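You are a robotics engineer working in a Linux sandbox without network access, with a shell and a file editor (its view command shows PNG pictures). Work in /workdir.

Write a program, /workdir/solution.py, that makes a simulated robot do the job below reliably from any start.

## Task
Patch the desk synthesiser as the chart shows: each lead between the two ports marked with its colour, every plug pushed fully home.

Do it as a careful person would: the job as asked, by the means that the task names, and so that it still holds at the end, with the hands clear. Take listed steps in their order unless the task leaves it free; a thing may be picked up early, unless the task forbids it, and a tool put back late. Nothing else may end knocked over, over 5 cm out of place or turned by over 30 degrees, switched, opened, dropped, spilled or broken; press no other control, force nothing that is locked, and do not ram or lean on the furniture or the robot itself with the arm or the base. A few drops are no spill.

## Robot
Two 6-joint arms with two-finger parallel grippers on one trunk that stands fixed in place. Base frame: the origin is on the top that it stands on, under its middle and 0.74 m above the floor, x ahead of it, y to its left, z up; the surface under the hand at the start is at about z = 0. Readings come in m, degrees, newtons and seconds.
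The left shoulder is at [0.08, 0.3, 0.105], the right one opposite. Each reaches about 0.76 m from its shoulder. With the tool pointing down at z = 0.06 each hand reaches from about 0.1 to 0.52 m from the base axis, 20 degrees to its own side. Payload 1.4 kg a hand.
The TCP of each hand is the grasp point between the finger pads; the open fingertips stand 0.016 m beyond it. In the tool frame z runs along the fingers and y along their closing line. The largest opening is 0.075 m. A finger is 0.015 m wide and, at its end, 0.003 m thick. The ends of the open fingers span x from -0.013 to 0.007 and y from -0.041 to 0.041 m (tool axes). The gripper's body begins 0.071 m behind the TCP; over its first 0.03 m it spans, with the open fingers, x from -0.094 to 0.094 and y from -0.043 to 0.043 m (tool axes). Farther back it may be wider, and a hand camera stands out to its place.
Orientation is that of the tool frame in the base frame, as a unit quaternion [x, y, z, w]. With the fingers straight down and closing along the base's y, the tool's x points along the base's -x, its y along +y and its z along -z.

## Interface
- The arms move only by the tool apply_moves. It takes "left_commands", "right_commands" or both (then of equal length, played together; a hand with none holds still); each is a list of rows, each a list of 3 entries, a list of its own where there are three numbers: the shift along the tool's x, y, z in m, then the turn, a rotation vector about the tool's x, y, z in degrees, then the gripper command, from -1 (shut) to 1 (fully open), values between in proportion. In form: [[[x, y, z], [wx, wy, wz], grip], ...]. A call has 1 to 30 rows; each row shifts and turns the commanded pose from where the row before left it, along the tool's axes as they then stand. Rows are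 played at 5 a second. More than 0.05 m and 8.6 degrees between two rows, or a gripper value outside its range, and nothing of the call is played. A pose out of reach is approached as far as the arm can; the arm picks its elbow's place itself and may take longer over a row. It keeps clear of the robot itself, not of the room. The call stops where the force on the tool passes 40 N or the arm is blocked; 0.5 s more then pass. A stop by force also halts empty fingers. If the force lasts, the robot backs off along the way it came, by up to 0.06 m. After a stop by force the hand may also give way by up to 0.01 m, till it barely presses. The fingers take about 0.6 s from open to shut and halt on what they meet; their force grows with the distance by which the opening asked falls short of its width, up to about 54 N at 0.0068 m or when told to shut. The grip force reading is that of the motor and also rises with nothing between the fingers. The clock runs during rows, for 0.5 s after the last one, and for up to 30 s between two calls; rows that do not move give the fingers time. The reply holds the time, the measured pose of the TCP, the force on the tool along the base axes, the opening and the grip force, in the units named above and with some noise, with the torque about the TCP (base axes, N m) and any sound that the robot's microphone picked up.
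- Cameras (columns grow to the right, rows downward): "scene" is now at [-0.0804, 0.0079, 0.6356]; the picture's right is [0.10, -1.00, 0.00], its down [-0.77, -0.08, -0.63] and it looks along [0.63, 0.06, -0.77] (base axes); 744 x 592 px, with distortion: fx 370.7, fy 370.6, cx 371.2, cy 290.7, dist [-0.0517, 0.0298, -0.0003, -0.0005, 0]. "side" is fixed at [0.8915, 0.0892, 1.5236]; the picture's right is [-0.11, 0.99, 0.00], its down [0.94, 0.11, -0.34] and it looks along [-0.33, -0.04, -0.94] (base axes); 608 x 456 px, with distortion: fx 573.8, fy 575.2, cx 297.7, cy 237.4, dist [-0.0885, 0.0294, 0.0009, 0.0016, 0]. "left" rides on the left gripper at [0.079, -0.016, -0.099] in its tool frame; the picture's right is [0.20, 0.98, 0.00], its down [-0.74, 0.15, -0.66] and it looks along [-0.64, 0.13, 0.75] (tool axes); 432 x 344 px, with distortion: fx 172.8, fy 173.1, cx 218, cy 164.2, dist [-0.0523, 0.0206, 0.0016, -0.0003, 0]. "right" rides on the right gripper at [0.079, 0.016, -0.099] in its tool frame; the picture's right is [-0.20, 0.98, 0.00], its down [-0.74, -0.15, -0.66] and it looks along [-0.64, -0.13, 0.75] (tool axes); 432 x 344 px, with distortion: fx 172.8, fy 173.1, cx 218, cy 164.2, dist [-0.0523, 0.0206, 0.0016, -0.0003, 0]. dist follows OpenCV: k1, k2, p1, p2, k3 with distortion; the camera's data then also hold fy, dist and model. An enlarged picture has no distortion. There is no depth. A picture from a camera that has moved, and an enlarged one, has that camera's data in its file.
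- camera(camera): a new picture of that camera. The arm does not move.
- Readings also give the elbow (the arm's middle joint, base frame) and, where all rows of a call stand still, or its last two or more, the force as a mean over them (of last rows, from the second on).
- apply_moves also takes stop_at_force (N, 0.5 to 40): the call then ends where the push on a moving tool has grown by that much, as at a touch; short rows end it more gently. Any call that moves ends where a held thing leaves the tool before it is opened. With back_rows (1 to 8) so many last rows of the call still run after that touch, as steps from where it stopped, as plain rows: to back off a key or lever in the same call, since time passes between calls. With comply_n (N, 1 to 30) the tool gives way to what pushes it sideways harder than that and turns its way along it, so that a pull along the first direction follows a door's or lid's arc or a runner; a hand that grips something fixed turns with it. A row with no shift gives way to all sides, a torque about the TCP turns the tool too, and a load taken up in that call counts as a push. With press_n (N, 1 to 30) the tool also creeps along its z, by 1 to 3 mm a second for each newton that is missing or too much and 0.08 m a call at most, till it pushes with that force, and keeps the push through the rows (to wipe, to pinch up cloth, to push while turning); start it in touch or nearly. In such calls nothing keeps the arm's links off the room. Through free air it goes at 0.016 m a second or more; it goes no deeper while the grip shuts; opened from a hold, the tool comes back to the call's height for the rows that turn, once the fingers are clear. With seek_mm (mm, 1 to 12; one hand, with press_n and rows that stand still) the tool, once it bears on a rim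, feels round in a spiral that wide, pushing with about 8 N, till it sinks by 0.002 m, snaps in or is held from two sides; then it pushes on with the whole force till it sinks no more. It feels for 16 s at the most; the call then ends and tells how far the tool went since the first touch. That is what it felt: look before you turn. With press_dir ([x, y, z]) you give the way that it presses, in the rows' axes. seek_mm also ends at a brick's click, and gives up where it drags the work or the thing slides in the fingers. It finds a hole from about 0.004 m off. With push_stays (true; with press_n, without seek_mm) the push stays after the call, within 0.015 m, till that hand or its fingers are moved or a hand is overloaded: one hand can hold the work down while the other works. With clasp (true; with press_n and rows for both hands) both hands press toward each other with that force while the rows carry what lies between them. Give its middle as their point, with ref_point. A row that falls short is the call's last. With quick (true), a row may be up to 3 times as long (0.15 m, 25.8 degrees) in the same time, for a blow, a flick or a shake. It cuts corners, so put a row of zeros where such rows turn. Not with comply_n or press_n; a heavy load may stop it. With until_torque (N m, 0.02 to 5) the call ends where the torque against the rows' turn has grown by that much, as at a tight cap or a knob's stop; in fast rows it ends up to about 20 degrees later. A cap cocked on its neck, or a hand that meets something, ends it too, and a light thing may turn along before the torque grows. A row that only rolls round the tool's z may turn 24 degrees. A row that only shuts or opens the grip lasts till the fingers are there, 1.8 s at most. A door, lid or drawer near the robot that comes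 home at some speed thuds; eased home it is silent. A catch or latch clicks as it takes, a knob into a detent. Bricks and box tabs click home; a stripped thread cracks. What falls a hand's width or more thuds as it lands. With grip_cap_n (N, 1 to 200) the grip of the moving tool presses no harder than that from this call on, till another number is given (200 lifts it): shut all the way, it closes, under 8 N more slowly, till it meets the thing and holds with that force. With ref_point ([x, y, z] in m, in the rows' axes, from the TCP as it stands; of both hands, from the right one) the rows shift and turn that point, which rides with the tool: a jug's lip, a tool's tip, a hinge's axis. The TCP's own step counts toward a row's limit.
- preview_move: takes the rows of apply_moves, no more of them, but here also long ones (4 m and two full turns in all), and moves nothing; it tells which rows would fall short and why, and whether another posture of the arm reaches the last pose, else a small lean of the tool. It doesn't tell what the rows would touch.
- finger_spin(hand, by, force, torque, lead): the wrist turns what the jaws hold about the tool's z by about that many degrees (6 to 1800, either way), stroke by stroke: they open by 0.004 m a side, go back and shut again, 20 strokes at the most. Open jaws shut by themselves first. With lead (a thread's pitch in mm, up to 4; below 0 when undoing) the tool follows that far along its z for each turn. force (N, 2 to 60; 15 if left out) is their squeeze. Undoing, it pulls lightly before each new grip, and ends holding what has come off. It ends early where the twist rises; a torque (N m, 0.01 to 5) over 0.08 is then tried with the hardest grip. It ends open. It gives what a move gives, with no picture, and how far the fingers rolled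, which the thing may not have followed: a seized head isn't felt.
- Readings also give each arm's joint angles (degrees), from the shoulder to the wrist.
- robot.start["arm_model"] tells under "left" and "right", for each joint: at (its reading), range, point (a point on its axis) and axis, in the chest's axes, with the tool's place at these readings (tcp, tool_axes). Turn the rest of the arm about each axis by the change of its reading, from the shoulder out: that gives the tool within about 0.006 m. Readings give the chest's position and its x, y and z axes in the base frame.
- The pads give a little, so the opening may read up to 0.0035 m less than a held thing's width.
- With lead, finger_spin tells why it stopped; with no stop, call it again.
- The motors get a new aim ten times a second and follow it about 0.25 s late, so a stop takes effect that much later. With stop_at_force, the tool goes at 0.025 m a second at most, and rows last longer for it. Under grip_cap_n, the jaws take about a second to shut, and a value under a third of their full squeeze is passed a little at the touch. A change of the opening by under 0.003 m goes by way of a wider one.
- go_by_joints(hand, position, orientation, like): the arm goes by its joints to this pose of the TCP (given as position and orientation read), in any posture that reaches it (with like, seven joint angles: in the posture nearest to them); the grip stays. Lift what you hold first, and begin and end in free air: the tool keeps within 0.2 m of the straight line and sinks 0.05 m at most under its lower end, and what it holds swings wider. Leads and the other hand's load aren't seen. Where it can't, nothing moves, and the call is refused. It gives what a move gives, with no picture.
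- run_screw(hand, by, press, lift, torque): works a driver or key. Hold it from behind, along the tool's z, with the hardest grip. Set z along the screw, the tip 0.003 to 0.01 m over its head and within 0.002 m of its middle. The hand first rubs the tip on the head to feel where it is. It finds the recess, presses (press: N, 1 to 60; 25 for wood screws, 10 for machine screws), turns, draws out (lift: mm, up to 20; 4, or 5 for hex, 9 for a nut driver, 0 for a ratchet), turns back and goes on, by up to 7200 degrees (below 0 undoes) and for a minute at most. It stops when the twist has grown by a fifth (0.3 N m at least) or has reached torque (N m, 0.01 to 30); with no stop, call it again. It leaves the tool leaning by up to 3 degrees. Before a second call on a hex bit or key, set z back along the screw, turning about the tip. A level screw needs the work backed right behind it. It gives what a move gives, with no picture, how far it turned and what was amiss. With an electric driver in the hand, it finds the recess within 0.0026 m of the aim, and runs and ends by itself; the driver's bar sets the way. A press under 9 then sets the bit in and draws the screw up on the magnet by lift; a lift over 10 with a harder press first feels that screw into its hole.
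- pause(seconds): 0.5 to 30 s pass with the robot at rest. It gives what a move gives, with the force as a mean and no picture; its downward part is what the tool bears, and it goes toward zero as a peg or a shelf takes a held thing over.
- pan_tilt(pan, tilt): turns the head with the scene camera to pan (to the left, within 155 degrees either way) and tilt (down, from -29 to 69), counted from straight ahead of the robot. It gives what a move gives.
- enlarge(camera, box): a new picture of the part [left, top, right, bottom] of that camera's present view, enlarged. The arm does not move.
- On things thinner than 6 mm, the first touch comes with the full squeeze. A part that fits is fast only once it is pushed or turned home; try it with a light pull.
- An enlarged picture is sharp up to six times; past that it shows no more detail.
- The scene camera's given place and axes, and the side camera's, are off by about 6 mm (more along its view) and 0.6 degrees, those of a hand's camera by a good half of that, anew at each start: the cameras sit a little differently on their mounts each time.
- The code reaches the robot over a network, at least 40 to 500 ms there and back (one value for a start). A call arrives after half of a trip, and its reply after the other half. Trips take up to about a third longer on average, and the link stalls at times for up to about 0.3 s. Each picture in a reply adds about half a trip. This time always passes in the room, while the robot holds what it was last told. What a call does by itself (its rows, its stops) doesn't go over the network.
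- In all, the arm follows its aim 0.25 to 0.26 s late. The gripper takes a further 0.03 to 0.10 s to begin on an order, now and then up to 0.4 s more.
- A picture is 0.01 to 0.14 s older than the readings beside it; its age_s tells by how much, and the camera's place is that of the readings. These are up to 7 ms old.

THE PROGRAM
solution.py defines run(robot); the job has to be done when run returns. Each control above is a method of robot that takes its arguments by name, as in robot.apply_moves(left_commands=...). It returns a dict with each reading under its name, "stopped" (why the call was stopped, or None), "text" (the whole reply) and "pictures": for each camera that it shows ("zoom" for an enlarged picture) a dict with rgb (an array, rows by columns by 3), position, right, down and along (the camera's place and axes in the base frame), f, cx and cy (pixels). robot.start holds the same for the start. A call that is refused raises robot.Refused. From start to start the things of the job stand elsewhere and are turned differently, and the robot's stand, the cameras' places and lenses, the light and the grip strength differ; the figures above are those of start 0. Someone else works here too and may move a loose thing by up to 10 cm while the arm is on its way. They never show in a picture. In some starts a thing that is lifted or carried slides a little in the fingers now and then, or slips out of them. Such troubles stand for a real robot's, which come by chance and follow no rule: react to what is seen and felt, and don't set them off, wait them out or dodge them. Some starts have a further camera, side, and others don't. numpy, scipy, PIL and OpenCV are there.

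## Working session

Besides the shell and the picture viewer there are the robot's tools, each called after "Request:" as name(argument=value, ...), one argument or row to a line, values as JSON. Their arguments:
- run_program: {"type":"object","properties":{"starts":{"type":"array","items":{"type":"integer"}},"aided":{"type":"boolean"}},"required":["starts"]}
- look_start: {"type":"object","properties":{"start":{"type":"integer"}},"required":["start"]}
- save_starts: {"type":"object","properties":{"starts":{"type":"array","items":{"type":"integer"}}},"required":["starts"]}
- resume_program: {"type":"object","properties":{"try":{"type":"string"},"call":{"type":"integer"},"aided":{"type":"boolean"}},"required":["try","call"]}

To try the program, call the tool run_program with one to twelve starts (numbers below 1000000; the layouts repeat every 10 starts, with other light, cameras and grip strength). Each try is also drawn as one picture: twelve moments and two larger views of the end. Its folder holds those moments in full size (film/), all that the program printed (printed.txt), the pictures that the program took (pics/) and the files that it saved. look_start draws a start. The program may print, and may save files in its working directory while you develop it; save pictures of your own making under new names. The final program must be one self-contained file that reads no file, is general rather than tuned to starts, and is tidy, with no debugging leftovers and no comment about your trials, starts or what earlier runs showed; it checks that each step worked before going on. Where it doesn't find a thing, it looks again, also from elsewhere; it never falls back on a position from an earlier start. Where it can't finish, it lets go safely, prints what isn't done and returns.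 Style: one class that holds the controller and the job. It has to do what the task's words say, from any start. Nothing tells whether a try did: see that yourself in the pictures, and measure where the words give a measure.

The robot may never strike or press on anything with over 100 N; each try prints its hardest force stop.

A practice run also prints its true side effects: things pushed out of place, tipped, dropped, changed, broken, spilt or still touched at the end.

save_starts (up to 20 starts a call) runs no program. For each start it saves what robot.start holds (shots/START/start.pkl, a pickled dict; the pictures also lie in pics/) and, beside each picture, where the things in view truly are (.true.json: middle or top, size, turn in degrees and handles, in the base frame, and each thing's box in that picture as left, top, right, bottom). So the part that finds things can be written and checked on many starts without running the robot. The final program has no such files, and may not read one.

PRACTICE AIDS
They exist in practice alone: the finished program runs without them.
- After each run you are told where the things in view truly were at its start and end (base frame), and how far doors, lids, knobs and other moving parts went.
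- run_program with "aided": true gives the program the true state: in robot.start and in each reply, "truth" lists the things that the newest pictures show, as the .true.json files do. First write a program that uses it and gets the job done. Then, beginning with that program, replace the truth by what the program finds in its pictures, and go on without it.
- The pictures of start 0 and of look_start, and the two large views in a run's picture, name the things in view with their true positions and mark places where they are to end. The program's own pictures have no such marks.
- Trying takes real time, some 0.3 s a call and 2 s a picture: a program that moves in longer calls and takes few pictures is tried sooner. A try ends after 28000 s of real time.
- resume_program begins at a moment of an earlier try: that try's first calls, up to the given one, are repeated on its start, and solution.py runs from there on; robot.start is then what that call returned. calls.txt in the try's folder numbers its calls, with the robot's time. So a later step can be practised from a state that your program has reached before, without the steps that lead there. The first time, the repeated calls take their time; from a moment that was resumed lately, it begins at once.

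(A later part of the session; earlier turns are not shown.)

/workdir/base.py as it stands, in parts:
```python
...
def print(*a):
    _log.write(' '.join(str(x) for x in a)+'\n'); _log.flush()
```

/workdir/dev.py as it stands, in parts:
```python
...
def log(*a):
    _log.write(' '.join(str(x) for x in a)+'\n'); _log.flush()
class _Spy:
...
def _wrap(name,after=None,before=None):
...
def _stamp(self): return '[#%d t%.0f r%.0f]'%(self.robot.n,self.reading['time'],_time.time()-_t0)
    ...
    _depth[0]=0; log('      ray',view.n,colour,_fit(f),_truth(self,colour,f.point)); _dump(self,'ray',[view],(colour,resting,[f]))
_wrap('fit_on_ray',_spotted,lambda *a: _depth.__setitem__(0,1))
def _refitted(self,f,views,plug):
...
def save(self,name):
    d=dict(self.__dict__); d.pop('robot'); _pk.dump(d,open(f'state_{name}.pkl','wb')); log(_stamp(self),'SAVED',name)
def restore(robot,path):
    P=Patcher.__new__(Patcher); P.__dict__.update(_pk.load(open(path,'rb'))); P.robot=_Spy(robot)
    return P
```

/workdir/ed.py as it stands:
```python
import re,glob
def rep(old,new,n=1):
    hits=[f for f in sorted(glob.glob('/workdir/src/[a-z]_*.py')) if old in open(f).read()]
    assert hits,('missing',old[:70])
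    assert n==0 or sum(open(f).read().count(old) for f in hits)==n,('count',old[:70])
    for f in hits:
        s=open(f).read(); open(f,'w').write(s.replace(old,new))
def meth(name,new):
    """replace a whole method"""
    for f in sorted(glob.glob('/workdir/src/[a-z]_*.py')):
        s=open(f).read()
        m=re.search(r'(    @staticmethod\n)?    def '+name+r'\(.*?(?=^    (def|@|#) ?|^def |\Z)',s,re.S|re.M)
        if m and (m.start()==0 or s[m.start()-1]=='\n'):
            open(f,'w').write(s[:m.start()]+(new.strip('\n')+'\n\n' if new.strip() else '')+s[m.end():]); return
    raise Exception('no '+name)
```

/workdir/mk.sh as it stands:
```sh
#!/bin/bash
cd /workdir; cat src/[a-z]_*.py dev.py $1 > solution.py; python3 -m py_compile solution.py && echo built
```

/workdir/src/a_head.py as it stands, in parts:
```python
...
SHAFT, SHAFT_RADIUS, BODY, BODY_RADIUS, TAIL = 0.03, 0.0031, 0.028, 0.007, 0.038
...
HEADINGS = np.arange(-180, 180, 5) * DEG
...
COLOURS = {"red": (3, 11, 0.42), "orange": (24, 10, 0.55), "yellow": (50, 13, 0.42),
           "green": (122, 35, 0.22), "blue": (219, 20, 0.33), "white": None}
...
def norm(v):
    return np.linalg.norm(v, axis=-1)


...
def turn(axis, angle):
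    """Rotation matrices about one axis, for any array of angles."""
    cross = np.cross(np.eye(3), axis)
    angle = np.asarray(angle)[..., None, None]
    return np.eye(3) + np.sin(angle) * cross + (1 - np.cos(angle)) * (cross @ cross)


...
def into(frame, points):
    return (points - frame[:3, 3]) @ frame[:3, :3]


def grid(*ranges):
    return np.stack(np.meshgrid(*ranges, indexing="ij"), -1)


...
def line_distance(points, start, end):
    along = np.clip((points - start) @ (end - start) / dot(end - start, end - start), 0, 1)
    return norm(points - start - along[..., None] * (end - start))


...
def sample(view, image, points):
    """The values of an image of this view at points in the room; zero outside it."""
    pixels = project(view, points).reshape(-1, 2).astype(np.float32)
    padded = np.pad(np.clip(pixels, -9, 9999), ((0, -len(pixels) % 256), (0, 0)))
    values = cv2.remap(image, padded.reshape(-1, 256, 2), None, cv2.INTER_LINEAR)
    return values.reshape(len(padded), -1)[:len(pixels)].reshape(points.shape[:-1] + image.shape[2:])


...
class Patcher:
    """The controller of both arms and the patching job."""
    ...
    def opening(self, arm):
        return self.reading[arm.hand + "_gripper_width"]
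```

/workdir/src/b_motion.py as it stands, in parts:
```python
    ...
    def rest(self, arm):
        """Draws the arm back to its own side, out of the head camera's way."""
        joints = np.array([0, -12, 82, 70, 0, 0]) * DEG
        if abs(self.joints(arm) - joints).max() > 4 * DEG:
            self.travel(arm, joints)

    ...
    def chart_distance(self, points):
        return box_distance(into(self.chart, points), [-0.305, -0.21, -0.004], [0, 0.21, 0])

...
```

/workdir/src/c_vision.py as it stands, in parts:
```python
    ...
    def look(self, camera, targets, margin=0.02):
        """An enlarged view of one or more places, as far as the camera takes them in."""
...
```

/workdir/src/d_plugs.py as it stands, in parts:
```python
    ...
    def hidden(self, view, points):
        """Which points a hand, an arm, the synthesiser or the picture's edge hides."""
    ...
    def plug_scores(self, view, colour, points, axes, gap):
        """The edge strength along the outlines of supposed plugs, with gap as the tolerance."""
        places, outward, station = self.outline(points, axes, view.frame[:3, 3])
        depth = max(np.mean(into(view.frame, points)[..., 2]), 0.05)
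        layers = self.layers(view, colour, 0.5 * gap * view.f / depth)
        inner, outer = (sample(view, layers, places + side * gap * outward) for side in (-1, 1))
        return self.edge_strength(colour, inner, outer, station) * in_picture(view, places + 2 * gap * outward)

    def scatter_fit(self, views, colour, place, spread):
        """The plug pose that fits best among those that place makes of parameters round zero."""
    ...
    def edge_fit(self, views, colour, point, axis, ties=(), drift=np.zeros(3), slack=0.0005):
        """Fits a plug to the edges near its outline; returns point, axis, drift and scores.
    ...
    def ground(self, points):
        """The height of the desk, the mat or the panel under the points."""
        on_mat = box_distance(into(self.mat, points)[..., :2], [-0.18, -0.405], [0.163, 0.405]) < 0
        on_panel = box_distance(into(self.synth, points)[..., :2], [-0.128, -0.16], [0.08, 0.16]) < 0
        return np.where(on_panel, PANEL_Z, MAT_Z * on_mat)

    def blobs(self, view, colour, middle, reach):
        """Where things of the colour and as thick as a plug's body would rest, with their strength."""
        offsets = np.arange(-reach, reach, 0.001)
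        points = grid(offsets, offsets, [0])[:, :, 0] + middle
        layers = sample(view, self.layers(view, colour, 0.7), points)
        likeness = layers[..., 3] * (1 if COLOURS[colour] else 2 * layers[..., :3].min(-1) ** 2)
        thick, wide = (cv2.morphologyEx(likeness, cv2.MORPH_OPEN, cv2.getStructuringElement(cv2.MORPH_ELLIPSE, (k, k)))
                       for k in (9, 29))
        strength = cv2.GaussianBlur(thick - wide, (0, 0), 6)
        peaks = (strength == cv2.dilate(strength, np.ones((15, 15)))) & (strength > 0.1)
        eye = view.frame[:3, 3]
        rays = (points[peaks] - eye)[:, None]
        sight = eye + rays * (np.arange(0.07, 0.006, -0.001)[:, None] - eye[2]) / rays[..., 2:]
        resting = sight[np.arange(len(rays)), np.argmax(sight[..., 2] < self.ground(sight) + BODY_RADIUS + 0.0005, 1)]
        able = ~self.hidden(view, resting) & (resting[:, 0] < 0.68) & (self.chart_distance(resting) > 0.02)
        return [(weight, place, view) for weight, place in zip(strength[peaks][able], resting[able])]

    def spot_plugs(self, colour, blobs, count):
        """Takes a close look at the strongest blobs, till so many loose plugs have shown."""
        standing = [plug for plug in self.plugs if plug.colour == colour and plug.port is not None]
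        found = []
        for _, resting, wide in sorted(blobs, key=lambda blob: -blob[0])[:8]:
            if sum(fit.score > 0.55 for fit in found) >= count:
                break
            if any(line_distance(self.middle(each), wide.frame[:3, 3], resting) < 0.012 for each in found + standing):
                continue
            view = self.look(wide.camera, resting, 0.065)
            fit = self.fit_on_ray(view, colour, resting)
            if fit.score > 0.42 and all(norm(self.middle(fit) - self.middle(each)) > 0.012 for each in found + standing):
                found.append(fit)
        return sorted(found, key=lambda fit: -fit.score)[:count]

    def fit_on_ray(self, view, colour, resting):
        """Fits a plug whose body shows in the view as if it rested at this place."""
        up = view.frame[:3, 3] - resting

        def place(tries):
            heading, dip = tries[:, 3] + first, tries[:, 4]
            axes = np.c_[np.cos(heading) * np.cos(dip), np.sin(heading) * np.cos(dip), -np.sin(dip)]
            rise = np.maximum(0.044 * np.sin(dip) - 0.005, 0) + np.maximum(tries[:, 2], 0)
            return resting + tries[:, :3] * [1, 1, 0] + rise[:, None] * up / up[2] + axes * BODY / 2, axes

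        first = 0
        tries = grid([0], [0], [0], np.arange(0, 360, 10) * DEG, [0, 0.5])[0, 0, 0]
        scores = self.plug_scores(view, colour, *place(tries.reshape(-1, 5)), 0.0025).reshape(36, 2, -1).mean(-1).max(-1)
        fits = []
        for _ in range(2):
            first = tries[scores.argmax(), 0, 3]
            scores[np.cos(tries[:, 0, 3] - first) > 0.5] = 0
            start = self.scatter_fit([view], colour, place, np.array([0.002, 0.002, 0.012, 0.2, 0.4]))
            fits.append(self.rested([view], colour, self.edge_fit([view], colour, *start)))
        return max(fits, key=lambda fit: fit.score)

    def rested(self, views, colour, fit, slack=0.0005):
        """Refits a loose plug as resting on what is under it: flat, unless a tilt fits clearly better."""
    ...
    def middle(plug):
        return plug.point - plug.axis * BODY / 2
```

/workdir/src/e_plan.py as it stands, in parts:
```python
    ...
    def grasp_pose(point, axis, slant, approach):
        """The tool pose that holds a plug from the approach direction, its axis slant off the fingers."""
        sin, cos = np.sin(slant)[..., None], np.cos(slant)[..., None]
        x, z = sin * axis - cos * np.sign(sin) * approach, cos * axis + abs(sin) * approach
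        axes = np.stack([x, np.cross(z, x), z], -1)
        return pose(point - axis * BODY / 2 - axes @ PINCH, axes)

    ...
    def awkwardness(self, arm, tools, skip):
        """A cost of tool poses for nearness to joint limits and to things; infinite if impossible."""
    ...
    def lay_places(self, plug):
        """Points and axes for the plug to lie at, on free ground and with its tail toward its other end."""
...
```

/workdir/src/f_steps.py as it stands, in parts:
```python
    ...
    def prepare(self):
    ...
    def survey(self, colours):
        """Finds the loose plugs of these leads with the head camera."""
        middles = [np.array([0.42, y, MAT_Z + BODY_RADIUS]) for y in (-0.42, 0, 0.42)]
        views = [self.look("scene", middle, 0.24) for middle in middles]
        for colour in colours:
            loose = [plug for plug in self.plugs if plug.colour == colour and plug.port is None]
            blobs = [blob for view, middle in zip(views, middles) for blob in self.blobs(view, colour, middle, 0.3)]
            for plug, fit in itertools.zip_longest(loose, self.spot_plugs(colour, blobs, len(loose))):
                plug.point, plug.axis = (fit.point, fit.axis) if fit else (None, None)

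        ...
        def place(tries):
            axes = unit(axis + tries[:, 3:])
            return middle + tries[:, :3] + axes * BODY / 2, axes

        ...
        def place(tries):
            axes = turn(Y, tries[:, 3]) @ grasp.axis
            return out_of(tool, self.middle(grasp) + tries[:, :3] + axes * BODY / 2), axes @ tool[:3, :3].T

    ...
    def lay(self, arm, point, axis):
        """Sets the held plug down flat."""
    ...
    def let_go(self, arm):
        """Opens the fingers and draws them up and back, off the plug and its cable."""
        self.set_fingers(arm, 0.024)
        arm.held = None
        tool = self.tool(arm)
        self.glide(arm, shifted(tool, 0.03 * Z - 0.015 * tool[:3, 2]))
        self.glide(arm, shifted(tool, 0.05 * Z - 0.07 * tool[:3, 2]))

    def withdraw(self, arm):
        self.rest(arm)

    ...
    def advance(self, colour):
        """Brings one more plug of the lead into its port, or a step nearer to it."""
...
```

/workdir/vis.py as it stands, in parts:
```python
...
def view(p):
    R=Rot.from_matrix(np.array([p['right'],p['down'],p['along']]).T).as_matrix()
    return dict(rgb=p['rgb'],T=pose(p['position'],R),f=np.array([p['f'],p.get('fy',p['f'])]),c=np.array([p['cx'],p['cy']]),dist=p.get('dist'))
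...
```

Request:
run_program(
  starts=[0,1,3,5],
  aided=true,
)

```text
start 0: the program ran to its end; ended at 189 s after 73 calls; force stops 0; side effects: none; picture: runs/016_start0/film.png
truly, at the start (base frame, m): green synthesiser lead middle [0.339, -0.416, 0.003]; green patch plug middle [0.451, -0.425, 0.007], turned 63.0 degrees; green patch plug middle [0.435, -0.47, 0.007], turned -102.0 degrees; red synthesiser lead middle [0.518, -0.301, 0.012]; red patch plug middle [0.494, -0.192, 0.016], turned 136.0 degrees; red patch plug middle [0.542, -0.192, 0.016], turned 34.0 degrees; yellow synthesiser lead middle [0.398, -0.301, 0.012]; yellow patch plug middle [0.374, -0.192, 0.016], turned 134.0 degrees; yellow patch plug middle [0.422, -0.192, 0.016], turned 49.0 degrees; blue synthesiser lead middle [0.518, 0.341, 0.012]; blue patch plug middle [0.542, 0.232, 0.016], turned -33.0 degrees; blue patch plug middle [0.494, 0.232, 0.016], turned -132.0 degrees; white synthesiser lead middle [0.208, 0.456, 0.003]; white patch plug middle [0.283, 0.539, 0.007], turned 102.0 degrees; white patch plug middle [0.311, 0.5, 0.007], turned -30.0 degrees; orange synthesiser lead middle [0.398, 0.341, 0.012]
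truly, at the end (base frame, m): green synthesiser lead middle [0.339, -0.416, 0.003]; green patch plug middle [0.451, -0.425, 0.007], turned 63.0 degrees; green patch plug middle [0.435, -0.47, 0.007], turned -102.0 degrees; red synthesiser lead middle [0.518, -0.301, 0.012]; red patch plug middle [0.494, -0.192, 0.016], turned 136.0 degrees; red patch plug middle [0.542, -0.192, 0.016], turned 34.0 degrees; yellow synthesiser lead middle [0.398, -0.301, 0.012]; yellow patch plug middle [0.374, -0.192, 0.016], turned 134.0 degrees; yellow patch plug middle [0.422, -0.192, 0.016], turned 49.0 degrees; blue synthesiser lead middle [0.518, 0.341, 0.012]; blue patch plug middle [0.542, 0.232, 0.016], turned -33.0 degrees; blue patch plug middle [0.494, 0.232, 0.016], turned -132.0 degrees; white synthesiser lead middle [0.208, 0.456, 0.003]; white patch plug middle [0.283, 0.539, 0.007], turned 102.0 degrees; white patch plug middle [0.311, 0.5, 0.007], turned -30.0 degrees; orange synthesiser lead middle [0.398, 0.341, 0.012]
solution.py:577: RuntimeWarning: invalid value encountered in divide
  likeness[-1] *= ramp(fill.mean(1) / paper, 0.8, 1.2)

start 1: the program ran to its end; ended at 167 s after 65 calls; force stops 0; side effects: none; picture: runs/016_start1/film.png
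truly, at the start (base frame, m): green synthesiser lead middle [0.344, -0.442, 0.003]; green patch plug middle [0.454, -0.455, 0.007], turned 47.0 degrees; green patch plug middle [0.439, -0.501, 0.007], turned -85.0 degrees; red synthesiser lead middle [0.522, -0.288, 0.012]; red patch plug middle [0.498, -0.179, 0.016], turned 155.0 degrees; red patch plug middle [0.546, -0.179, 0.016], turned 25.0 degrees; yellow synthesiser lead middle [0.402, -0.288, 0.012]; yellow patch plug middle [0.378, -0.178, 0.016], turned 148.0 degrees; yellow patch plug middle [0.426, -0.178, 0.016], turned 32.0 degrees; blue synthesiser lead middle [0.523, 0.355, 0.012]; blue patch plug middle [0.547, 0.245, 0.016], turned -25.0 degrees; blue patch plug middle [0.499, 0.245, 0.016], turned -149.0 degrees; white synthesiser lead middle [0.342, 0.575, 0.003]; white patch plug middle [0.449, 0.543, 0.007], turned 38.0 degrees; white patch plug middle [0.426, 0.501, 0.007], turned -95.0 degrees; orange synthesiser lead middle [0.403, 0.355, 0.012]
truly, at the end (base frame, m): green synthesiser lead middle [0.344, -0.442, 0.003]; green patch plug middle [0.454, -0.455, 0.007], turned 47.0 degrees; green patch plug middle [0.439, -0.501, 0.007], turned -85.0 degrees; red synthesiser lead middle [0.522, -0.288, 0.012]; red patch plug middle [0.498, -0.179, 0.016], turned 155.0 degrees; red patch plug middle [0.546, -0.179, 0.016], turned 25.0 degrees; yellow synthesiser lead middle [0.402, -0.288, 0.012]; yellow patch plug middle [0.378, -0.178, 0.016], turned 148.0 degrees; yellow patch plug middle [0.426, -0.178, 0.016], turned 32.0 degrees; blue synthesiser lead middle [0.523, 0.355, 0.012]; blue patch plug middle [0.547, 0.245, 0.016], turned -25.0 degrees; blue patch plug middle [0.499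, 0.245, 0.016], turned -149.0 degrees; white synthesiser lead middle [0.342, 0.575, 0.003]; white patch plug middle [0.449, 0.543, 0.007], turned 38.0 degrees; white patch plug middle [0.426, 0.501, 0.007], turned -95.0 degrees; orange synthesiser lead middle [0.403, 0.355, 0.012]

start 3: the program ran to its end; ended at 174 s after 74 calls; force stops 0; side effects: none; picture: runs/016_start3/film.png
truly, at the start (base frame, m): green synthesiser lead middle [0.221, -0.539, 0.003]; green patch plug middle [0.299, -0.46, 0.007], turned 100.0 degrees; green patch plug middle [0.325, -0.5, 0.007], turned -32.0 degrees; red synthesiser lead middle [0.518, -0.301, 0.012]; red patch plug middle [0.494, -0.192, 0.016], turned 155.0 degrees; red patch plug middle [0.542, -0.192, 0.016], turned 25.0 degrees; yellow synthesiser lead middle [0.398, -0.301, 0.012]; yellow patch plug middle [0.374, -0.192, 0.016], turned 148.0 degrees; yellow patch plug middle [0.422, -0.192, 0.016], turned 32.0 degrees; blue synthesiser lead middle [0.518, 0.341, 0.012]; blue patch plug middle [0.542, 0.232, 0.016], turned -24.0 degrees; blue patch plug middle [0.494, 0.232, 0.016], turned -149.0 degrees; white synthesiser lead middle [0.095, 0.46, 0.003]; white patch plug middle [0.194, 0.514, 0.007], turned 82.0 degrees; white patch plug middle [0.207, 0.467, 0.007], turned -50.0 degrees; orange synthesiser lead middle [0.398, 0.341, 0.012]
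truly, at the end (base frame, m): green synthesiser lead middle [0.221, -0.539, 0.003]; green patch plug middle [0.299, -0.46, 0.007], turned 100.0 degrees; green patch plug middle [0.325, -0.5, 0.007], turned -32.0 degrees; red synthesiser lead middle [0.518, -0.301, 0.012]; red patch plug middle [0.494, -0.192, 0.016], turned 155.0 degrees; red patch plug middle [0.542, -0.192, 0.016], turned 25.0 degrees; yellow synthesiser lead middle [0.398, -0.301, 0.012]; yellow patch plug middle [0.374, -0.192, 0.016], turned 148.0 degrees; yellow patch plug middle [0.422, -0.192, 0.016], turned 32.0 degrees; blue synthesiser lead middle [0.518, 0.341, 0.012]; blue patch plug middle [0.542, 0.232, 0.016], turned -24.0 degrees; blue patch plug middle [0.494, 0.232, 0.016], turned -149.0 degrees; white synthesiser lead middle [0.095, 0.46, 0.003]; white patch plug middle [0.194, 0.514, 0.007], turned 82.0 degrees; white patch plug middle [0.207, 0.467, 0.007], turned -50.0 degrees; orange synthesiser lead middle [0.398, 0.341, 0.012]

start 5: the program ran to its end; ended at 176 s after 69 calls; force stops 0; side effects: none; picture: runs/016_start5/film.png
truly, at the start (base frame, m): green synthesiser lead middle [0.14, -0.508, 0.003]; green patch plug middle [0.247, -0.541, 0.007], turned 37.0 degrees; green patch plug middle [0.223, -0.583, 0.007], turned -95.0 degrees; red synthesiser lead middle [0.518, -0.401, 0.012]; red patch plug middle [0.494, -0.292, 0.016], turned 155.0 degrees; red patch plug middle [0.542, -0.292, 0.016], turned 25.0 degrees; yellow synthesiser lead middle [0.398, -0.401, 0.012]; yellow patch plug middle [0.374, -0.292, 0.016], turned 148.0 degrees; yellow patch plug middle [0.422, -0.292, 0.016], turned 32.0 degrees; blue synthesiser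 lead middle [0.518, 0.241, 0.012]; blue patch plug middle [0.542, 0.132, 0.016], turned -24.0 degrees; blue patch plug middle [0.494, 0.132, 0.016], turned -149.0 degrees; white synthesiser lead middle [0.306, 0.388, 0.003]; white patch plug middle [0.416, 0.404, 0.007], turned 63.0 degrees; white patch plug middle [0.413, 0.356, 0.007], turned -70.0 degrees; orange synthesiser lead middle [0.398, 0.241, 0.012]
truly, at the end (base frame, m): green synthesiser lead middle [0.14, -0.508, 0.003]; green patch plug middle [0.247, -0.541, 0.007], turned 37.0 degrees; green patch plug middle [0.223, -0.583, 0.007], turned -95.0 degrees; red synthesiser lead middle [0.518, -0.401, 0.012]; red patch plug middle [0.494, -0.292, 0.016], turned 155.0 degrees; red patch plug middle [0.542, -0.292, 0.016], turned 25.0 degrees; yellow synthesiser lead middle [0.398, -0.401, 0.012]; yellow patch plug middle [0.374, -0.292, 0.016], turned 148.0 degrees; yellow patch plug middle [0.422, -0.292, 0.016], turned 32.0 degrees; blue synthesiser lead middle [0.518, 0.241, 0.012]; blue patch plug middle [0.542, 0.132, 0.016], turned -24.0 degrees; blue patch plug middle [0.494, 0.132, 0.016], turned -149.0 degrees; white synthesiser lead middle [0.306, 0.388, 0.003]; white patch plug middle [0.416, 0.404, 0.007], turned 63.0 degrees; white patch plug middle [0.413, 0.356, 0.007], turned -70.0 degrees; orange synthesiser lead middle [0.398, 0.241, 0.012]
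```

```bash
cd /workdir && for d in runs/016*; do echo == $d; grep -v " reg " $d/log.txt | cut -c1-220; done
```

```text
== runs/016_start0
[#6 t17 r19] calibrate left
[#25 t86 r86] calibrate right
[#43 t149 r150] study_chart
chart 46 True {'red': [5, 6], 'orange': [2, 12], 'yellow': [8, 9], 'green': [1, 3], 'blue': [10, 13], 'white': [14, 7]} (array([0.2646, 0.0091, 0.    ]), np.float64(-4.0907590199393))
[ 0.  -0.9 -0.1 -0.4  2.2  3.9  1.2  2.5  1. ] [ 3.1 -6.8  0.2 -1.2  2.7 -0.4] [-0.05 -0.01  0.2 ]
[ 0.6  0.3 -0.3  0.5 -0.7  0.  -0.4  1.5  1.3] [ 8.5 -0.7 -0.6 -0.8  0.5 -0.5] [-0.1   0.22  0.24]
synth [0.4556 0.0213 0.055 ]
[#48 t170 r173] survey ['red', 'orange', 'yellow', 'green', 'blue', 'white']
      ray 52 red c [ 0.6157 -0.0388  0.0237] ax [ 0.23 -0.9  -0.36] tilt 69 dr [-0. -0.  0.] sc 0.23 0.09 [([0.542, -0.192, 0.016], 90)]
      ray 53 red c [ 0.637  -0.2659  0.0061] ax [-0.11 -0.99 -0.09] tilt 85 dr [-0.  0.  0.] sc 0.23 0.34 [([0.542, -0.192, 0.016], 90)]
      ray 54 red c [0.6298 0.1178 0.0105] ax [ 0.05  0.97 -0.23] tilt 77 dr [-0.  0.  0.] sc 0.20 0.10 [([0.542, -0.192, 0.016], 90)]
      ray 55 red c [ 0.6037 -0.1731  0.0352] ax [-0.35  0.93  0.13] tilt 98 dr [-0.  0.  0.] sc 0.25 0.08 [([0.542, -0.192, 0.016], 90)]
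      ray 56 red c [ 0.597  -0.1538  0.0404] ax [ 0.24 -0.9  -0.37] tilt 68 dr [ 0. -0. -0.] sc 0.24 0.11 [([0.542, -0.192, 0.016], 90)]
      ray 57 red c [0.6232 0.2031 0.016 ] ax [-0.2   0.98 -0.  ] tilt 90 dr [-0.  0.  0.] sc 0.19 0.31 [([0.542, -0.192, 0.016], 90)]
      ray 58 red c [0.5972 0.2095 0.038 ] ax [ 0.16  0.93 -0.32] tilt 72 dr [ 0.  0. -0.] sc 0.28 0.30 [([0.542, -0.192, 0.016], 90)]
      ray 59 red c [ 0.5985 -0.2509  0.0394] ax [ 0.04 -0.98 -0.2 ] tilt 78 dr [-0. -0.  0.] sc 0.27 0.31 [([0.542, -0.192, 0.016], 90)]
      ray 60 orange c [0.4251 0.233  0.016 ] ax [ 0.02 -1.    0.  ] tilt 90 dr [ 0. -0. -0.] sc 0.76 0.60 []
      ray 61 orange c [0.3771 0.2327 0.016 ] ax [ 0.01 -1.    0.  ] tilt 90 dr [ 0. -0.  0.] sc 0.78 0.65 []
      ray 62 yellow c [ 0.3798 -0.1914  0.016 ] ax [-0.  1.  0.] tilt 90 dr [-0.  0. -0.] sc 0.67 0.72 [([0.374, -0.192, 0.016], 90)]
      ray 63 yellow c [ 0.4277 -0.1911  0.016 ] ax [-0.  1.  0.] tilt 90 dr [-0.  0. -0.] sc 0.59 0.64 [([0.422, -0.192, 0.016], 90)]
      ray 64 green c [ 0.4417 -0.4685  0.0072] ax [ 0.93 -0.37 -0.05] tilt 87 dr [-0.  0. -0.] sc 0.52 0.30 [([0.435, -0.47, 0.007], 90)]
      ray 65 green c [ 0.4587 -0.4238  0.007 ] ax [ 0.94 -0.35 -0.  ] tilt 90 dr [0. 0. 0.] sc 0.48 0.71 [([0.451, -0.425, 0.007], 90)]
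      ray 66 blue c [0.5448 0.2336 0.016 ] ax [-0. -1.  0.] tilt 90 dr [0. 0. 0.] sc 0.66 0.57 [([0.542, 0.232, 0.016], 90)]
      ray 67 blue c [0.497  0.2335 0.016 ] ax [ 0.01 -1.    0.  ] tilt 90 dr [ 0.  0. -0.] sc 0.67 0.56 [([0.494, 0.232, 0.016], 90)]
      ray 68 white c [ 0.3825 -0.1141  0.0672] ax [-0.92 -0.32  0.22] tilt 103 dr [-0. -0.  0.] sc 0.24 0.65 [([0.311, 0.5, 0.007], 90)]
      ray 69 white c [ 0.338  -0.108   0.0935] ax [ 0.82 -0.11 -0.56] tilt 56 dr [ 0. -0. -0.] sc 0.48 0.48 [([0.311, 0.5, 0.007], 90)]
      ray 70 white c [0.3559 0.1545 0.0674] ax [ 0.92  0.26 -0.29] tilt 73 dr [ 0.  0. -0.] sc 0.45 0.49 [([0.311, 0.5, 0.007], 90)]
      ray 71 white c [0.3456 0.0036 0.0795] ax [-0.22  0.42  0.88] tilt 152 dr [-0. -0.  0.] sc 0.33 0.75 [([0.311, 0.5, 0.007], 90)]
      ray 72 white c [0.3492 0.0352 0.0796] ax [-0.36 -0.27  0.89] tilt 153 dr [ 0. -0. -0.] sc 0.36 0.71 [([0.311, 0.5, 0.007], 90)]
      ray 73 white c [ 0.3507 -0.0778  0.079 ] ax [-0.41 -0.36  0.84] tilt 147 dr [-0.  0.  0.] sc 0.40 0.81 [([0.311, 0.5, 0.007], 90)]
[#73 t170 r223] SAVED prep
== runs/016_start1
[#6 t15 r19] calibrate left
[#24 t75 r79] calibrate right
[#41 t138 r146] study_chart
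chart 43 True {'red': [5, 6], 'orange': [2, 12], 'yellow': [8, 9], 'green': [1, 3], 'blue': [10, 13], 'white': [7, 14]} (array([ 0.2345, -0.0181,  0.    ]), np.float64(-3.5388414086496787))
[ 1.5  0.1 -0.5  2.3 -0.8 -3.8  1.   0.6  2. ] [-19.4   3.5  -0.9   2.3  -0.1  -7.3] [0.15 0.36 0.04]
[ 1.1  0.1 -0.1  1.4  0.8  0.8 -0.1  2.3  0.2] [-5.3 -2.5 -0.5 -3.5  0.8  0.7] [-0.09 -0.25 -0.01]
synth [0.4351 0.042  0.055 ]
[#44 t154 r164] survey ['red', 'orange', 'yellow', 'green', 'blue', 'white']
      ray 48 red c [ 0.5301 -0.1682  0.016 ] ax [-0.03  1.    0.  ] tilt 90 dr [ 0. -0. -0.] sc 0.65 0.65 [([0.546, -0.179, 0.016], 90)]
      ray 49 red c [ 0.482  -0.1693  0.016 ] ax [-0.02  1.    0.  ] tilt 90 dr [-0.  0. -0.] sc 0.65 0.59 [([0.498, -0.179, 0.016], 90)]
      ray 50 orange c [0.3537 0.2522 0.016 ] ax [ 0.03 -1.    0.  ] tilt 90 dr [ 0. -0. -0.] sc 0.76 0.58 []
      ray 51 orange c [0.3994 0.2525 0.0189] ax [-0.07 -0.99  0.12] tilt 97 dr [-0.  0. -0.] sc 0.78 0.62 []
      ray 52 yellow c [ 0.4103 -0.1707  0.016 ] ax [-0.02  1.    0.  ] tilt 90 dr [0. 0. 0.] sc 0.74 0.65 [([0.426, -0.178, 0.016], 90)]
      ray 53 yellow c [ 0.3625 -0.1717  0.016 ] ax [-0.02  1.    0.  ] tilt 90 dr [ 0.  0. -0.] sc 0.65 0.70 [([0.378, -0.178, 0.016], 90)]
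      ray 54 green c [ 0.4299 -0.4924  0.007 ] ax [ 0.95 -0.32 -0.  ] tilt 90 dr [ 0.  0. -0.] sc 0.52 0.72 [([0.439, -0.501, 0.007], 90)]
      ray 55 green c [ 0.4261 -0.4403  0.007 ] ax [-0.94  0.34 -0.  ] tilt 90 dr [ 0. -0. -0.] sc 0.29 0.38 [([0.454, -0.455, 0.007], 90)]
      ray 56 blue c [0.5213 0.2555 0.016 ] ax [ 0.02 -1.    0.  ] tilt 90 dr [0. 0. 0.] sc 0.69 0.60 [([0.499, 0.245, 0.016], 90)]
      ray 57 blue c [0.4735 0.2546 0.016 ] ax [ 0.02 -1.    0.  ] tilt 90 dr [ 0.  0. -0.] sc 0.69 0.53 [([0.499, 0.245, 0.016], 90)]
      ray 58 white c [0.3304 0.0193 0.0671] ax [-0.87 -0.44  0.22] tilt 103 dr [-0. -0.  0.] sc 0.36 0.49 [([0.426, 0.501, 0.007], 90)]
      ray 59 white c [0.3276 0.0244 0.0675] ax [ 0.9   0.34 -0.29] tilt 73 dr [-0. -0. -0.] sc 0.30 0.59 [([0.426, 0.501, 0.007], 90)]
      ray 60 white c [0.4394 0.1311 0.062 ] ax [ 0.17 -0.99  0.  ] tilt 90 dr [-0.  0.  0.] sc 0.33 0.54 [([0.426, 0.501, 0.007], 90)]
      ray 61 white c [0.4605 0.1572 0.0912] ax [ 0.77 -0.33 -0.54] tilt 57 dr [ 0.  0. -0.] sc 0.33 0.60 [([0.426, 0.501, 0.007], 90)]
      ray 62 white c [ 0.3319 -0.0586  0.0789] ax [-0.36 -0.41  0.84] tilt 147 dr [-0. -0. -0.] sc 0.31 0.77 [([0.426, 0.501, 0.007], 90)]
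      ray 63 white c [0.367  0.0179 0.062 ] ax [-0.99 -0.16  0.  ] tilt 90 dr [-0. -0. -0.] sc 0.27 0.59 [([0.426, 0.501, 0.007], 90)]
      ray 64 white c [0.4836 0.127  0.0686] ax [ 0.42 -0.85 -0.32] tilt 71 dr [ 0. -0. -0.] sc 0.39 0.51 [([0.426, 0.501, 0.007], 90)]
      ray 65 white c [0.2947 0.0547 0.1089] ax [-0.93  0.15  0.34] tilt 110 dr [ 0. -0. -0.] sc 0.45 0.49 [([0.426, 0.501, 0.007], 90)]
[#65 t154 r204] SAVED prep
== runs/016_start3
[#6 t16 r20] calibrate left
[#25 t83 r88] calibrate right
[#43 t141 r152] study_chart
chart 45 True {'red': [5, 6], 'orange': [2, 12], 'yellow': [8, 9], 'green': [1, 3], 'blue': [10, 13], 'white': [7, 14]} (array([ 0.2672, -0.0026,  0.    ]), np.float64(-3.4242176942662197))
[ 0.5 -0.2 -0.2  2.1  0.  -1.2  0.4  2.7  1.7] [12.4 -3.  -0.5  4.  -0.3 -6. ] [-0.23  0.26 -0.01]
[ 0.3 -0.2  0.  -1.2 -0.  -0.2  0.3  0.8 -0.2] [ 0.4 -5.9  0.8  0.3 -1.3  8.4] [-0.12 -0.14 -0.15]
synth [0.4549 0.0172 0.055 ]
[#47 t159 r171] survey ['red', 'orange', 'yellow', 'green', 'blue', 'white']
      ray 51 red c [0.5894 0.1872 0.0464] ax [-0.28  0.92  0.27] tilt 106 dr [ 0.  0. -0.] sc 0.32 0.21 [([0.542, -0.192, 0.016], 90)]
      ray 52 red c [ 0.593  -0.1459  0.0436] ax [-0.52  0.8   0.3 ] tilt 107 dr [0. 0. 0.] sc 0.29 0.06 [([0.542, -0.192, 0.016], 90)]
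      ray 53 red c [ 0.579  -0.1569  0.0573] ax [ 0.61  0.59 -0.53] tilt 58 dr [-0.  0.  0.] sc 0.45 0.01 [([0.542, -0.192, 0.016], 90)]
      ray 54 red c [ 0.5932 -0.1887  0.0436] ax [ 0.26 -0.9  -0.35] tilt 69 dr [ 0. -0. -0.] sc 0.29 0.04 [([0.542, -0.192, 0.016], 90)]
      ray 55 red c [ 0.5815 -0.0377  0.0521] ax [ 0.37 -0.8  -0.47] tilt 62 dr [-0. -0.  0.] sc 0.27 0.10 [([0.542, -0.192, 0.016], 90)]
      ray 56 red c [0.5719 0.1183 0.062 ] ax [ 0.34 -0.9  -0.29] tilt 73 dr [-0. -0.  0.] sc 0.44 0.01 [([0.542, -0.192, 0.016], 90)]
      ray 57 red c [ 0.5821 -0.2459  0.053 ] ax [ 0.37 -0.81 -0.47] tilt 62 dr [-0. -0.  0.] sc 0.33 0.33 [([0.542, -0.192, 0.016], 90)]
      ray 58 red c [ 0.4987 -0.195   0.016 ] ax [-0.01  1.    0.  ] tilt 90 dr [ 0. -0. -0.] sc 0.66 0.60 [([0.494, -0.192, 0.016], 90)]
      ray 59 orange c [0.4245 0.2289 0.016 ] ax [ 0.01 -1.    0.  ] tilt 90 dr [-0. -0. -0.] sc 0.77 0.58 []
      ray 60 orange c [0.3764 0.2286 0.016 ] ax [ 0.01 -1.    0.  ] tilt 90 dr [-0.  0. -0.] sc 0.78 0.61 []
      ray 61 yellow c [ 0.4268 -0.1951  0.016 ] ax [-0.01  1.    0.  ] tilt 90 dr [ 0. -0. -0.] sc 0.71 0.60 [([0.422, -0.192, 0.016], 90)]
      ray 62 yellow c [ 0.3788 -0.1953  0.016 ] ax [-0.01  1.    0.  ] tilt 90 dr [0. 0. 0.] sc 0.67 0.65 [([0.374, -0.192, 0.016], 90)]
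      ray 63 green c [ 0.3318 -0.5034  0.007 ] ax [ 0.84  0.55 -0.  ] tilt 90 dr [-0. -0. -0.] sc 0.74 0.64 [([0.325, -0.5, 0.007], 90)]
      ray 64 green c [ 0.3053 -0.4633  0.007 ] ax [ 0.84  0.55 -0.  ] tilt 90 dr [-0.  0. -0.] sc 0.67 0.66 [([0.299, -0.46, 0.007], 90)]
      ray 65 blue c [0.4964 0.2293 0.016 ] ax [ 0.01 -1.    0.  ] tilt 90 dr [-0. -0.  0.] sc 0.69 0.51 [([0.494, 0.232, 0.016], 90)]
      ray 66 blue c [0.5442 0.2295 0.016 ] ax [ 0. -1.  0.] tilt 90 dr [ 0.  0. -0.] sc 0.67 0.57 [([0.542, 0.232, 0.016], 90)]
      ray 67 white c [ 0.3495 -0.0815  0.079 ] ax [-0.38 -0.36  0.85] tilt 149 dr [0. 0. 0.] sc 0.32 0.80 [([0.207, 0.467, 0.007], 90)]
      ray 68 white c [0.5049 0.1019 0.0681] ax [ 0.4  -0.86 -0.31] tilt 72 dr [0. 0. 0.] sc 0.39 0.50 [([0.207, 0.467, 0.007], 90)]
      ray 69 white c [ 0.3494 -0.0036  0.0671] ax [-0.88 -0.42  0.22] tilt 103 dr [ 0. -0. -0.] sc 0.33 0.48 [([0.207, 0.467, 0.007], 90)]
      ray 70 white c [ 0.3467 -0.1141  0.0686] ax [ 0.93  0.17 -0.32] tilt 71 dr [0. 0. 0.] sc 0.31 0.64 [([0.207, 0.467, 0.007], 90)]
      ray 71 white c [0.4605 0.1065 0.062 ] ax [ 0.16 -0.99  0.  ] tilt 90 dr [-0. -0.  0.] sc 0.31 0.54 [([0.207, 0.467, 0.007], 90)]
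      ray 72 white c [ 0.4606 -0.0667  0.062 ] ax [ 0.13  0.99 -0.  ] tilt 90 dr [ 0. -0.  0.] sc 0.28 0.51 [([0.207, 0.467, 0.007], 90)]
      ray 73 white c [0.4911 0.138  0.0794] ax [ 0.64 -0.38 -0.67] tilt 48 dr [-0. -0.  0.] sc 0.36 0.67 [([0.207, 0.467, 0.007], 90)]
      ray 74 white c [ 0.499  -0.0868  0.0733] ax [ 0.46 -0.75 -0.47] tilt 62 dr [ 0.  0. -0.] sc 0.36 0.62 [([0.207, 0.467, 0.007], 90)]
[#74 t159 r221] SAVED prep
== runs/016_start5
[#10 t18 r24] calibrate left
[#28 t80 r84] calibrate right
[#47 t145 r150] study_chart
chart 50 True {'red': [5, 6], 'orange': [2, 12], 'yellow': [8, 9], 'green': [1, 3], 'blue': [10, 13], 'white': [7, 14]} (array([ 0.264 , -0.0435,  0.    ]), np.float64(1.6453356733464828))
[-1.   0.1 -0.6  4.7  0.8 -1.8  0.5  2.8  0.4] [33.1 -0.1  0.3 -0.4 -2.5  0.1] [-0.01  0.1   0.02]
[-0.4  0.  -0.4 -2.5 -0.4  2.8  0.1  2.4 -1.9] [-2.7 -7.4  2.4 -0.1 -4.1  1.6] [0.01 0.19 0.29]
synth [ 0.4613 -0.0886  0.055 ]
[#52 t165 r175] survey ['red', 'orange', 'yellow', 'green', 'blue', 'white']
      ray 56 red c [ 0.5503 -0.3022  0.016 ] ax [0.05 1.   0.  ] tilt 90 dr [ 0.  0. -0.] sc 0.54 0.65 [([0.542, -0.292, 0.016], 90)]
      ray 57 red c [ 0.6343 -0.2387  0.0115] ax [ 0.04 -0.97 -0.26] tilt 75 dr [-0. -0. -0.] sc 0.20 0.13 [([0.542, -0.292, 0.016], 90)]
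      ray 58 red c [ 0.6286 -0.3309  0.0151] ax [-0.15 -0.98 -0.09] tilt 85 dr [-0. -0. -0.] sc 0.23 0.34 [([0.542, -0.292, 0.016], 90)]
      ray 59 red c [ 0.502  -0.3014  0.016 ] ax [0.03 1.   0.  ] tilt 90 dr [-0.  0. -0.] sc 0.58 0.61 [([0.494, -0.292, 0.016], 90)]
      ray 60 orange c [0.4346 0.1236 0.016 ] ax [-0.02 -1.    0.  ] tilt 90 dr [ 0.  0. -0.] sc 0.72 0.63 []
      ray 61 orange c [0.3866 0.1242 0.016 ] ax [-0.02 -1.    0.  ] tilt 90 dr [ 0.  0. -0.] sc 0.74 0.67 []
      ray 62 yellow c [ 0.4298 -0.3002  0.016 ] ax [0.02 1.   0.  ] tilt 90 dr [-0.  0.  0.] sc 0.68 0.61 [([0.422, -0.292, 0.016], 90)]
      ray 63 yellow c [ 0.3818 -0.2996  0.016 ] ax [0.02 1.   0.  ] tilt 90 dr [ 0.  0. -0.] sc 0.70 0.62 [([0.374, -0.292, 0.016], 90)]
      ray 64 green c [ 0.2516 -0.5463  0.007 ] ax [ 0.86 -0.5  -0.  ] tilt 90 dr [-0. -0. -0.] sc 0.49 0.69 [([0.247, -0.541, 0.007], 90)]
      ray 65 blue c [0.5552 0.1224 0.016 ] ax [ 0.02 -1.    0.  ] tilt 90 dr [0. 0. 0.] sc 0.63 0.62 [([0.542, 0.132, 0.016], 90)]
      ray 66 blue c [0.507  0.1229 0.016 ] ax [ 0.01 -1.    0.  ] tilt 90 dr [-0.  0. -0.] sc 0.63 0.60 [([0.494, 0.132, 0.016], 90)]
      ray 67 white c [0.333  0.0446 0.0931] ax [-0.93  0.13  0.35] tilt 110 dr [ 0. -0. -0.] sc 0.41 0.40 [([0.413, 0.356, 0.007], 90)]
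      ray 68 white c [0.4321 0.3956 0.007 ] ax [ 1.   -0.08 -0.  ] tilt 90 dr [0. 0. 0.] sc 0.74 0.73 [([0.416, 0.404, 0.007], 90)]
      ray 69 white c [0.4283 0.3477 0.007 ] ax [ 1.   -0.08 -0.  ] tilt 90 dr [-0.  0. -0.] sc 0.74 0.70 [([0.413, 0.356, 0.007], 90)]
[#69 t165 r209] SAVED prep
```

```bash
cd /workdir && cat > p1.py <<'EOF'
from ed import *
meth('blobs','''
    def blobs(self, view, colour, middle, reach):
        """Where things of the colour and as thick as a plug's body would rest on the desk."""
        offsets = np.arange(-reach, reach, 0.001)
        points = grid(offsets, offsets, [0])[:, :, 0] + middle
        layers = sample(view, self.layers(view, colour, 0.7), points)
        likeness = layers[..., 3] * (1 if COLOURS[colour] else 2 * layers[..., :3].min(-1) ** 2)
        thick, wide = (cv2.morphologyEx(likeness, cv2.MORPH_OPEN, cv2.getStructuringElement(cv2.MORPH_ELLIPSE, (k, k)))
                       for k in (9, 29))
        strength = cv2.GaussianBlur(thick - wide, (0, 0), 6)
        peaks = (strength == cv2.dilate(strength, np.ones((15, 15)))) & (strength > 0.08)
        eye = view.frame[:3, 3]
        rays = (points[peaks] - eye)[:, None]
        sight = eye + rays * (np.arange(0.07, 0.0065, -0.001)[:, None] - eye[2]) / rays[..., 2:]
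        resting = sight[np.arange(len(rays)), np.argmax(sight[..., 2] < self.ground(sight) + BODY_RADIUS + 0.0005, 1)]
        able = (into(self.mat, resting)[:, 0] < 0.17) & (self.chart_distance(resting) > 0.02)
        if not COLOURS[colour]:
            able &= resting[:, 2] < 0.03
        return resting[able & ~self.hidden(view, resting)]

    def likely_plugs(self, view, colour, middle, reach):
        """For each blob, the plug lying or leaning there whose outline shows best."""
        tries = grid([-0.005, 0, 0.005], [-0.002, 0.002], [0], HEADINGS[::2], [0, 0.6]).reshape(-1, 5)
        guesses = []
        for resting in self.blobs(view, colour, middle, reach):
            scores = self.plug_scores(view, colour, *self.leaning(view, resting, tries), 0.0025).mean(-1)
            guesses.append(SimpleNamespace(view=view, resting=resting, score=scores.max()))
        return guesses

    @staticmethod
    def leaning(view, resting, tries):
        """Plugs seen at a resting place, from shifts along, across and up, heading and dip."""
        along, across, up, heading, dip = tries.T
        level, ray = turn(Z, heading), view.frame[:3, 3] - resting
        axes = (level @ turn(Y, dip))[..., 0]
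        rise = np.maximum(0.044 * abs(np.sin(dip)) - 0.005, 0) + np.maximum(up, 0)
        return (resting + (along + BODY / 2)[:, None] * axes + across[:, None] * level[..., 1]
                + rise[:, None] * ray / ray[2]), axes
''')
meth('spot_plugs','''
    def spot_plugs(self, colour, guesses, count):
        """Takes a close look at the best guesses, till so many loose plugs have shown."""
        standing = [plug for plug in self.plugs if plug.colour == colour and plug.port is not None]
        found = []
        for guess in sorted(guesses, key=lambda guess: -guess.score)[:6]:
            if sum(fit.score > 0.55 for fit in found) >= count:
                break
            eye = guess.view.frame[:3, 3]
            if any(line_distance(self.middle(each), eye, guess.resting) < 0.012 for each in found + standing):
                continue
            fit = self.fit_on_ray(self.look(guess.view.camera, guess.resting, 0.065), colour, guess.resting)
            if fit.score > 0.42 and all(norm(self.middle(fit) - self.middle(each)) > 0.012 for each in found + standing):
                found.append(fit)
        return sorted(found, key=lambda fit: -fit.score)[:count]
''')
meth('fit_on_ray','''
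    def fit_on_ray(self, view, colour, resting):
        """Fits a plug whose body shows in the view as if it rested at this place."""
        tries = grid(np.linspace(-0.009, 0.009, 5), [-0.003, 0, 0.003], [0], HEADINGS[::2], [0, 0.5, 1]).reshape(-1, 5)
        scores = self.plug_scores(view, colour, *self.leaning(view, resting, tries), 0.002).mean(-1)
        fits = []
        for _ in range(2):
            best = tries[scores.argmax()]
            scores[np.cos(tries[:, 3] - best[3]) > 0] = 0
            start = self.scatter_fit([view], colour, lambda change: self.leaning(view, resting, best + change),
                                     np.array([0.003, 0.002, 0.012, 0.15, 0.3]))
            fits.append(self.rested([view], colour, self.edge_fit([view], colour, *start)))
        return max(fits, key=lambda fit: fit.score)
''')
open('src/f_steps.py','a').write('''
    def recover(self):
        """Puts down what a hand still holds and brings both arms to rest."""
        for arm in self.arms.values():
            if arm.held and self.opening(arm) < 0.005:
                arm.held.point, arm.held.port, arm.held = None, None, None
            if arm.held and arm.held.port is None:
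                points, axes, skews = self.lay_places(arm.held)
                slant = np.arctan2(arm.grasp.axis[0], arm.grasp.axis[2])
                cost = self.awkwardness(arm, self.grasp_pose(points, axes, slant, -Z), arm.held) + skews
                self.lay(arm, points[cost.argmin()], axes[cost.argmin()])
            if arm.grip < -0.95:
                self.let_go(arm)
            self.withdraw(arm)

    def patch(self, order):
        for colour in order:
            for _ in range(7):
                if all(plug.home for plug in self.plugs if plug.colour == colour):
                    break
                try:
                    self.advance(colour)
                except Setback as setback:
                    self.note(setback)
                    self.recover()

    def note(self, setback):
        print(setback)
''')
open('dev.py','a').write('''Patcher.note=lambda self,s: log(_stamp(self),'SETBACK',s)
def _snap(self,*a):
    _snap.k=getattr(_snap,'k',0)+1; save(self,'%d'%self.robot.n)
_wrap('advance',before=_snap)
''')
EOF
python3 p1.py; cat > x1.py <<'EOF'
def run(robot):
  try:
    P=Patcher(_Spy(robot)); P.prepare()
    log('synth',P.synth[:3,3]); P.survey(list(COLOURS)); P.patch(['red','yellow','blue','white','green','orange'])
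  except Exception: log(_tb.format_exc())
EOF
cat > x5.py <<'EOF'
def run(robot):
  try:
    P=restore(robot,'/workdir/runs/016_start3/state_prep.pkl')
    P.survey(list(COLOURS)); P.patch(['red','yellow'])
  except Exception: log(_tb.format_exc())
EOF
./mk.sh x5.py
```

```text
built
```

Request:
resume_program(
  try="016_start3",
  call=74,
  aided=true,
)

```text
start 3: the program ran to its end; ended at 175 s after 3 calls; force stops 0; side effects: none; picture: runs/017_start3/film.png
truly, at the start (base frame, m): green synthesiser lead middle [0.221, -0.539, 0.003]; green patch plug middle [0.299, -0.46, 0.007], turned 100.0 degrees; green patch plug middle [0.325, -0.5, 0.007], turned -32.0 degrees; red synthesiser lead middle [0.518, -0.301, 0.012]; red patch plug middle [0.494, -0.192, 0.016], turned 155.0 degrees; red patch plug middle [0.542, -0.192, 0.016], turned 25.0 degrees; yellow synthesiser lead middle [0.398, -0.301, 0.012]; yellow patch plug middle [0.374, -0.192, 0.016], turned 148.0 degrees; yellow patch plug middle [0.422, -0.192, 0.016], turned 32.0 degrees; blue synthesiser lead middle [0.518, 0.341, 0.012]; blue patch plug middle [0.542, 0.232, 0.016], turned -24.0 degrees; blue patch plug middle [0.494, 0.232, 0.016], turned -149.0 degrees; white synthesiser lead middle [0.095, 0.46, 0.003]; white patch plug middle [0.194, 0.514, 0.007], turned 82.0 degrees; white patch plug middle [0.207, 0.467, 0.007], turned -50.0 degrees; orange synthesiser lead middle [0.398, 0.341, 0.012]
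truly, at the end (base frame, m): green synthesiser lead middle [0.221, -0.539, 0.003]; green patch plug middle [0.299, -0.46, 0.007], turned 100.0 degrees; green patch plug middle [0.325, -0.5, 0.007], turned -32.0 degrees; red synthesiser lead middle [0.518, -0.301, 0.012]; red patch plug middle [0.494, -0.192, 0.016], turned 155.0 degrees; red patch plug middle [0.542, -0.192, 0.016], turned 25.0 degrees; yellow synthesiser lead middle [0.398, -0.301, 0.012]; yellow patch plug middle [0.374, -0.192, 0.016], turned 148.0 degrees; yellow patch plug middle [0.422, -0.192, 0.016], turned 32.0 degrees; blue synthesiser lead middle [0.518, 0.341, 0.012]; blue patch plug middle [0.542, 0.232, 0.016], turned -24.0 degrees; blue patch plug middle [0.494, 0.232, 0.016], turned -149.0 degrees; white synthesiser lead middle [0.095, 0.46, 0.003]; white patch plug middle [0.194, 0.514, 0.007], turned 82.0 degrees; white patch plug middle [0.207, 0.467, 0.007], turned -50.0 degrees; orange synthesiser lead middle [0.398, 0.341, 0.012]
```

```bash
cd /workdir && cat $(ls -d runs/* | tail -1)/log.txt | grep -v -E "steer| reg |SAVED" | cut -c1-190 | tail -n +9 | head -90
```

```text
    for plug, fit in itertools.zip_longest(loose, self.spot_plugs(colour, blobs, len(loose))):
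                                                  ~~~~~~~~~~~~~~~^^^^^^^^^^^^^^^^^^^^^^^^^^^
  File "solution.py", line 767, in spot_plugs
    for guess in sorted(guesses, key=lambda guess: -guess.score)[:6]:
                 ~~~~~~^^^^^^^^^^^^^^^^^^^^^^^^^^^^^^^^^^^^^^^^^
  File "solution.py", line 767, in <lambda>
    for guess in sorted(guesses, key=lambda guess: -guess.score)[:6]:
                                                    ^^^^^^^^^^^
AttributeError: 'numpy.ndarray' object has no attribute 'score'. Did you mean: 'sort'?
```

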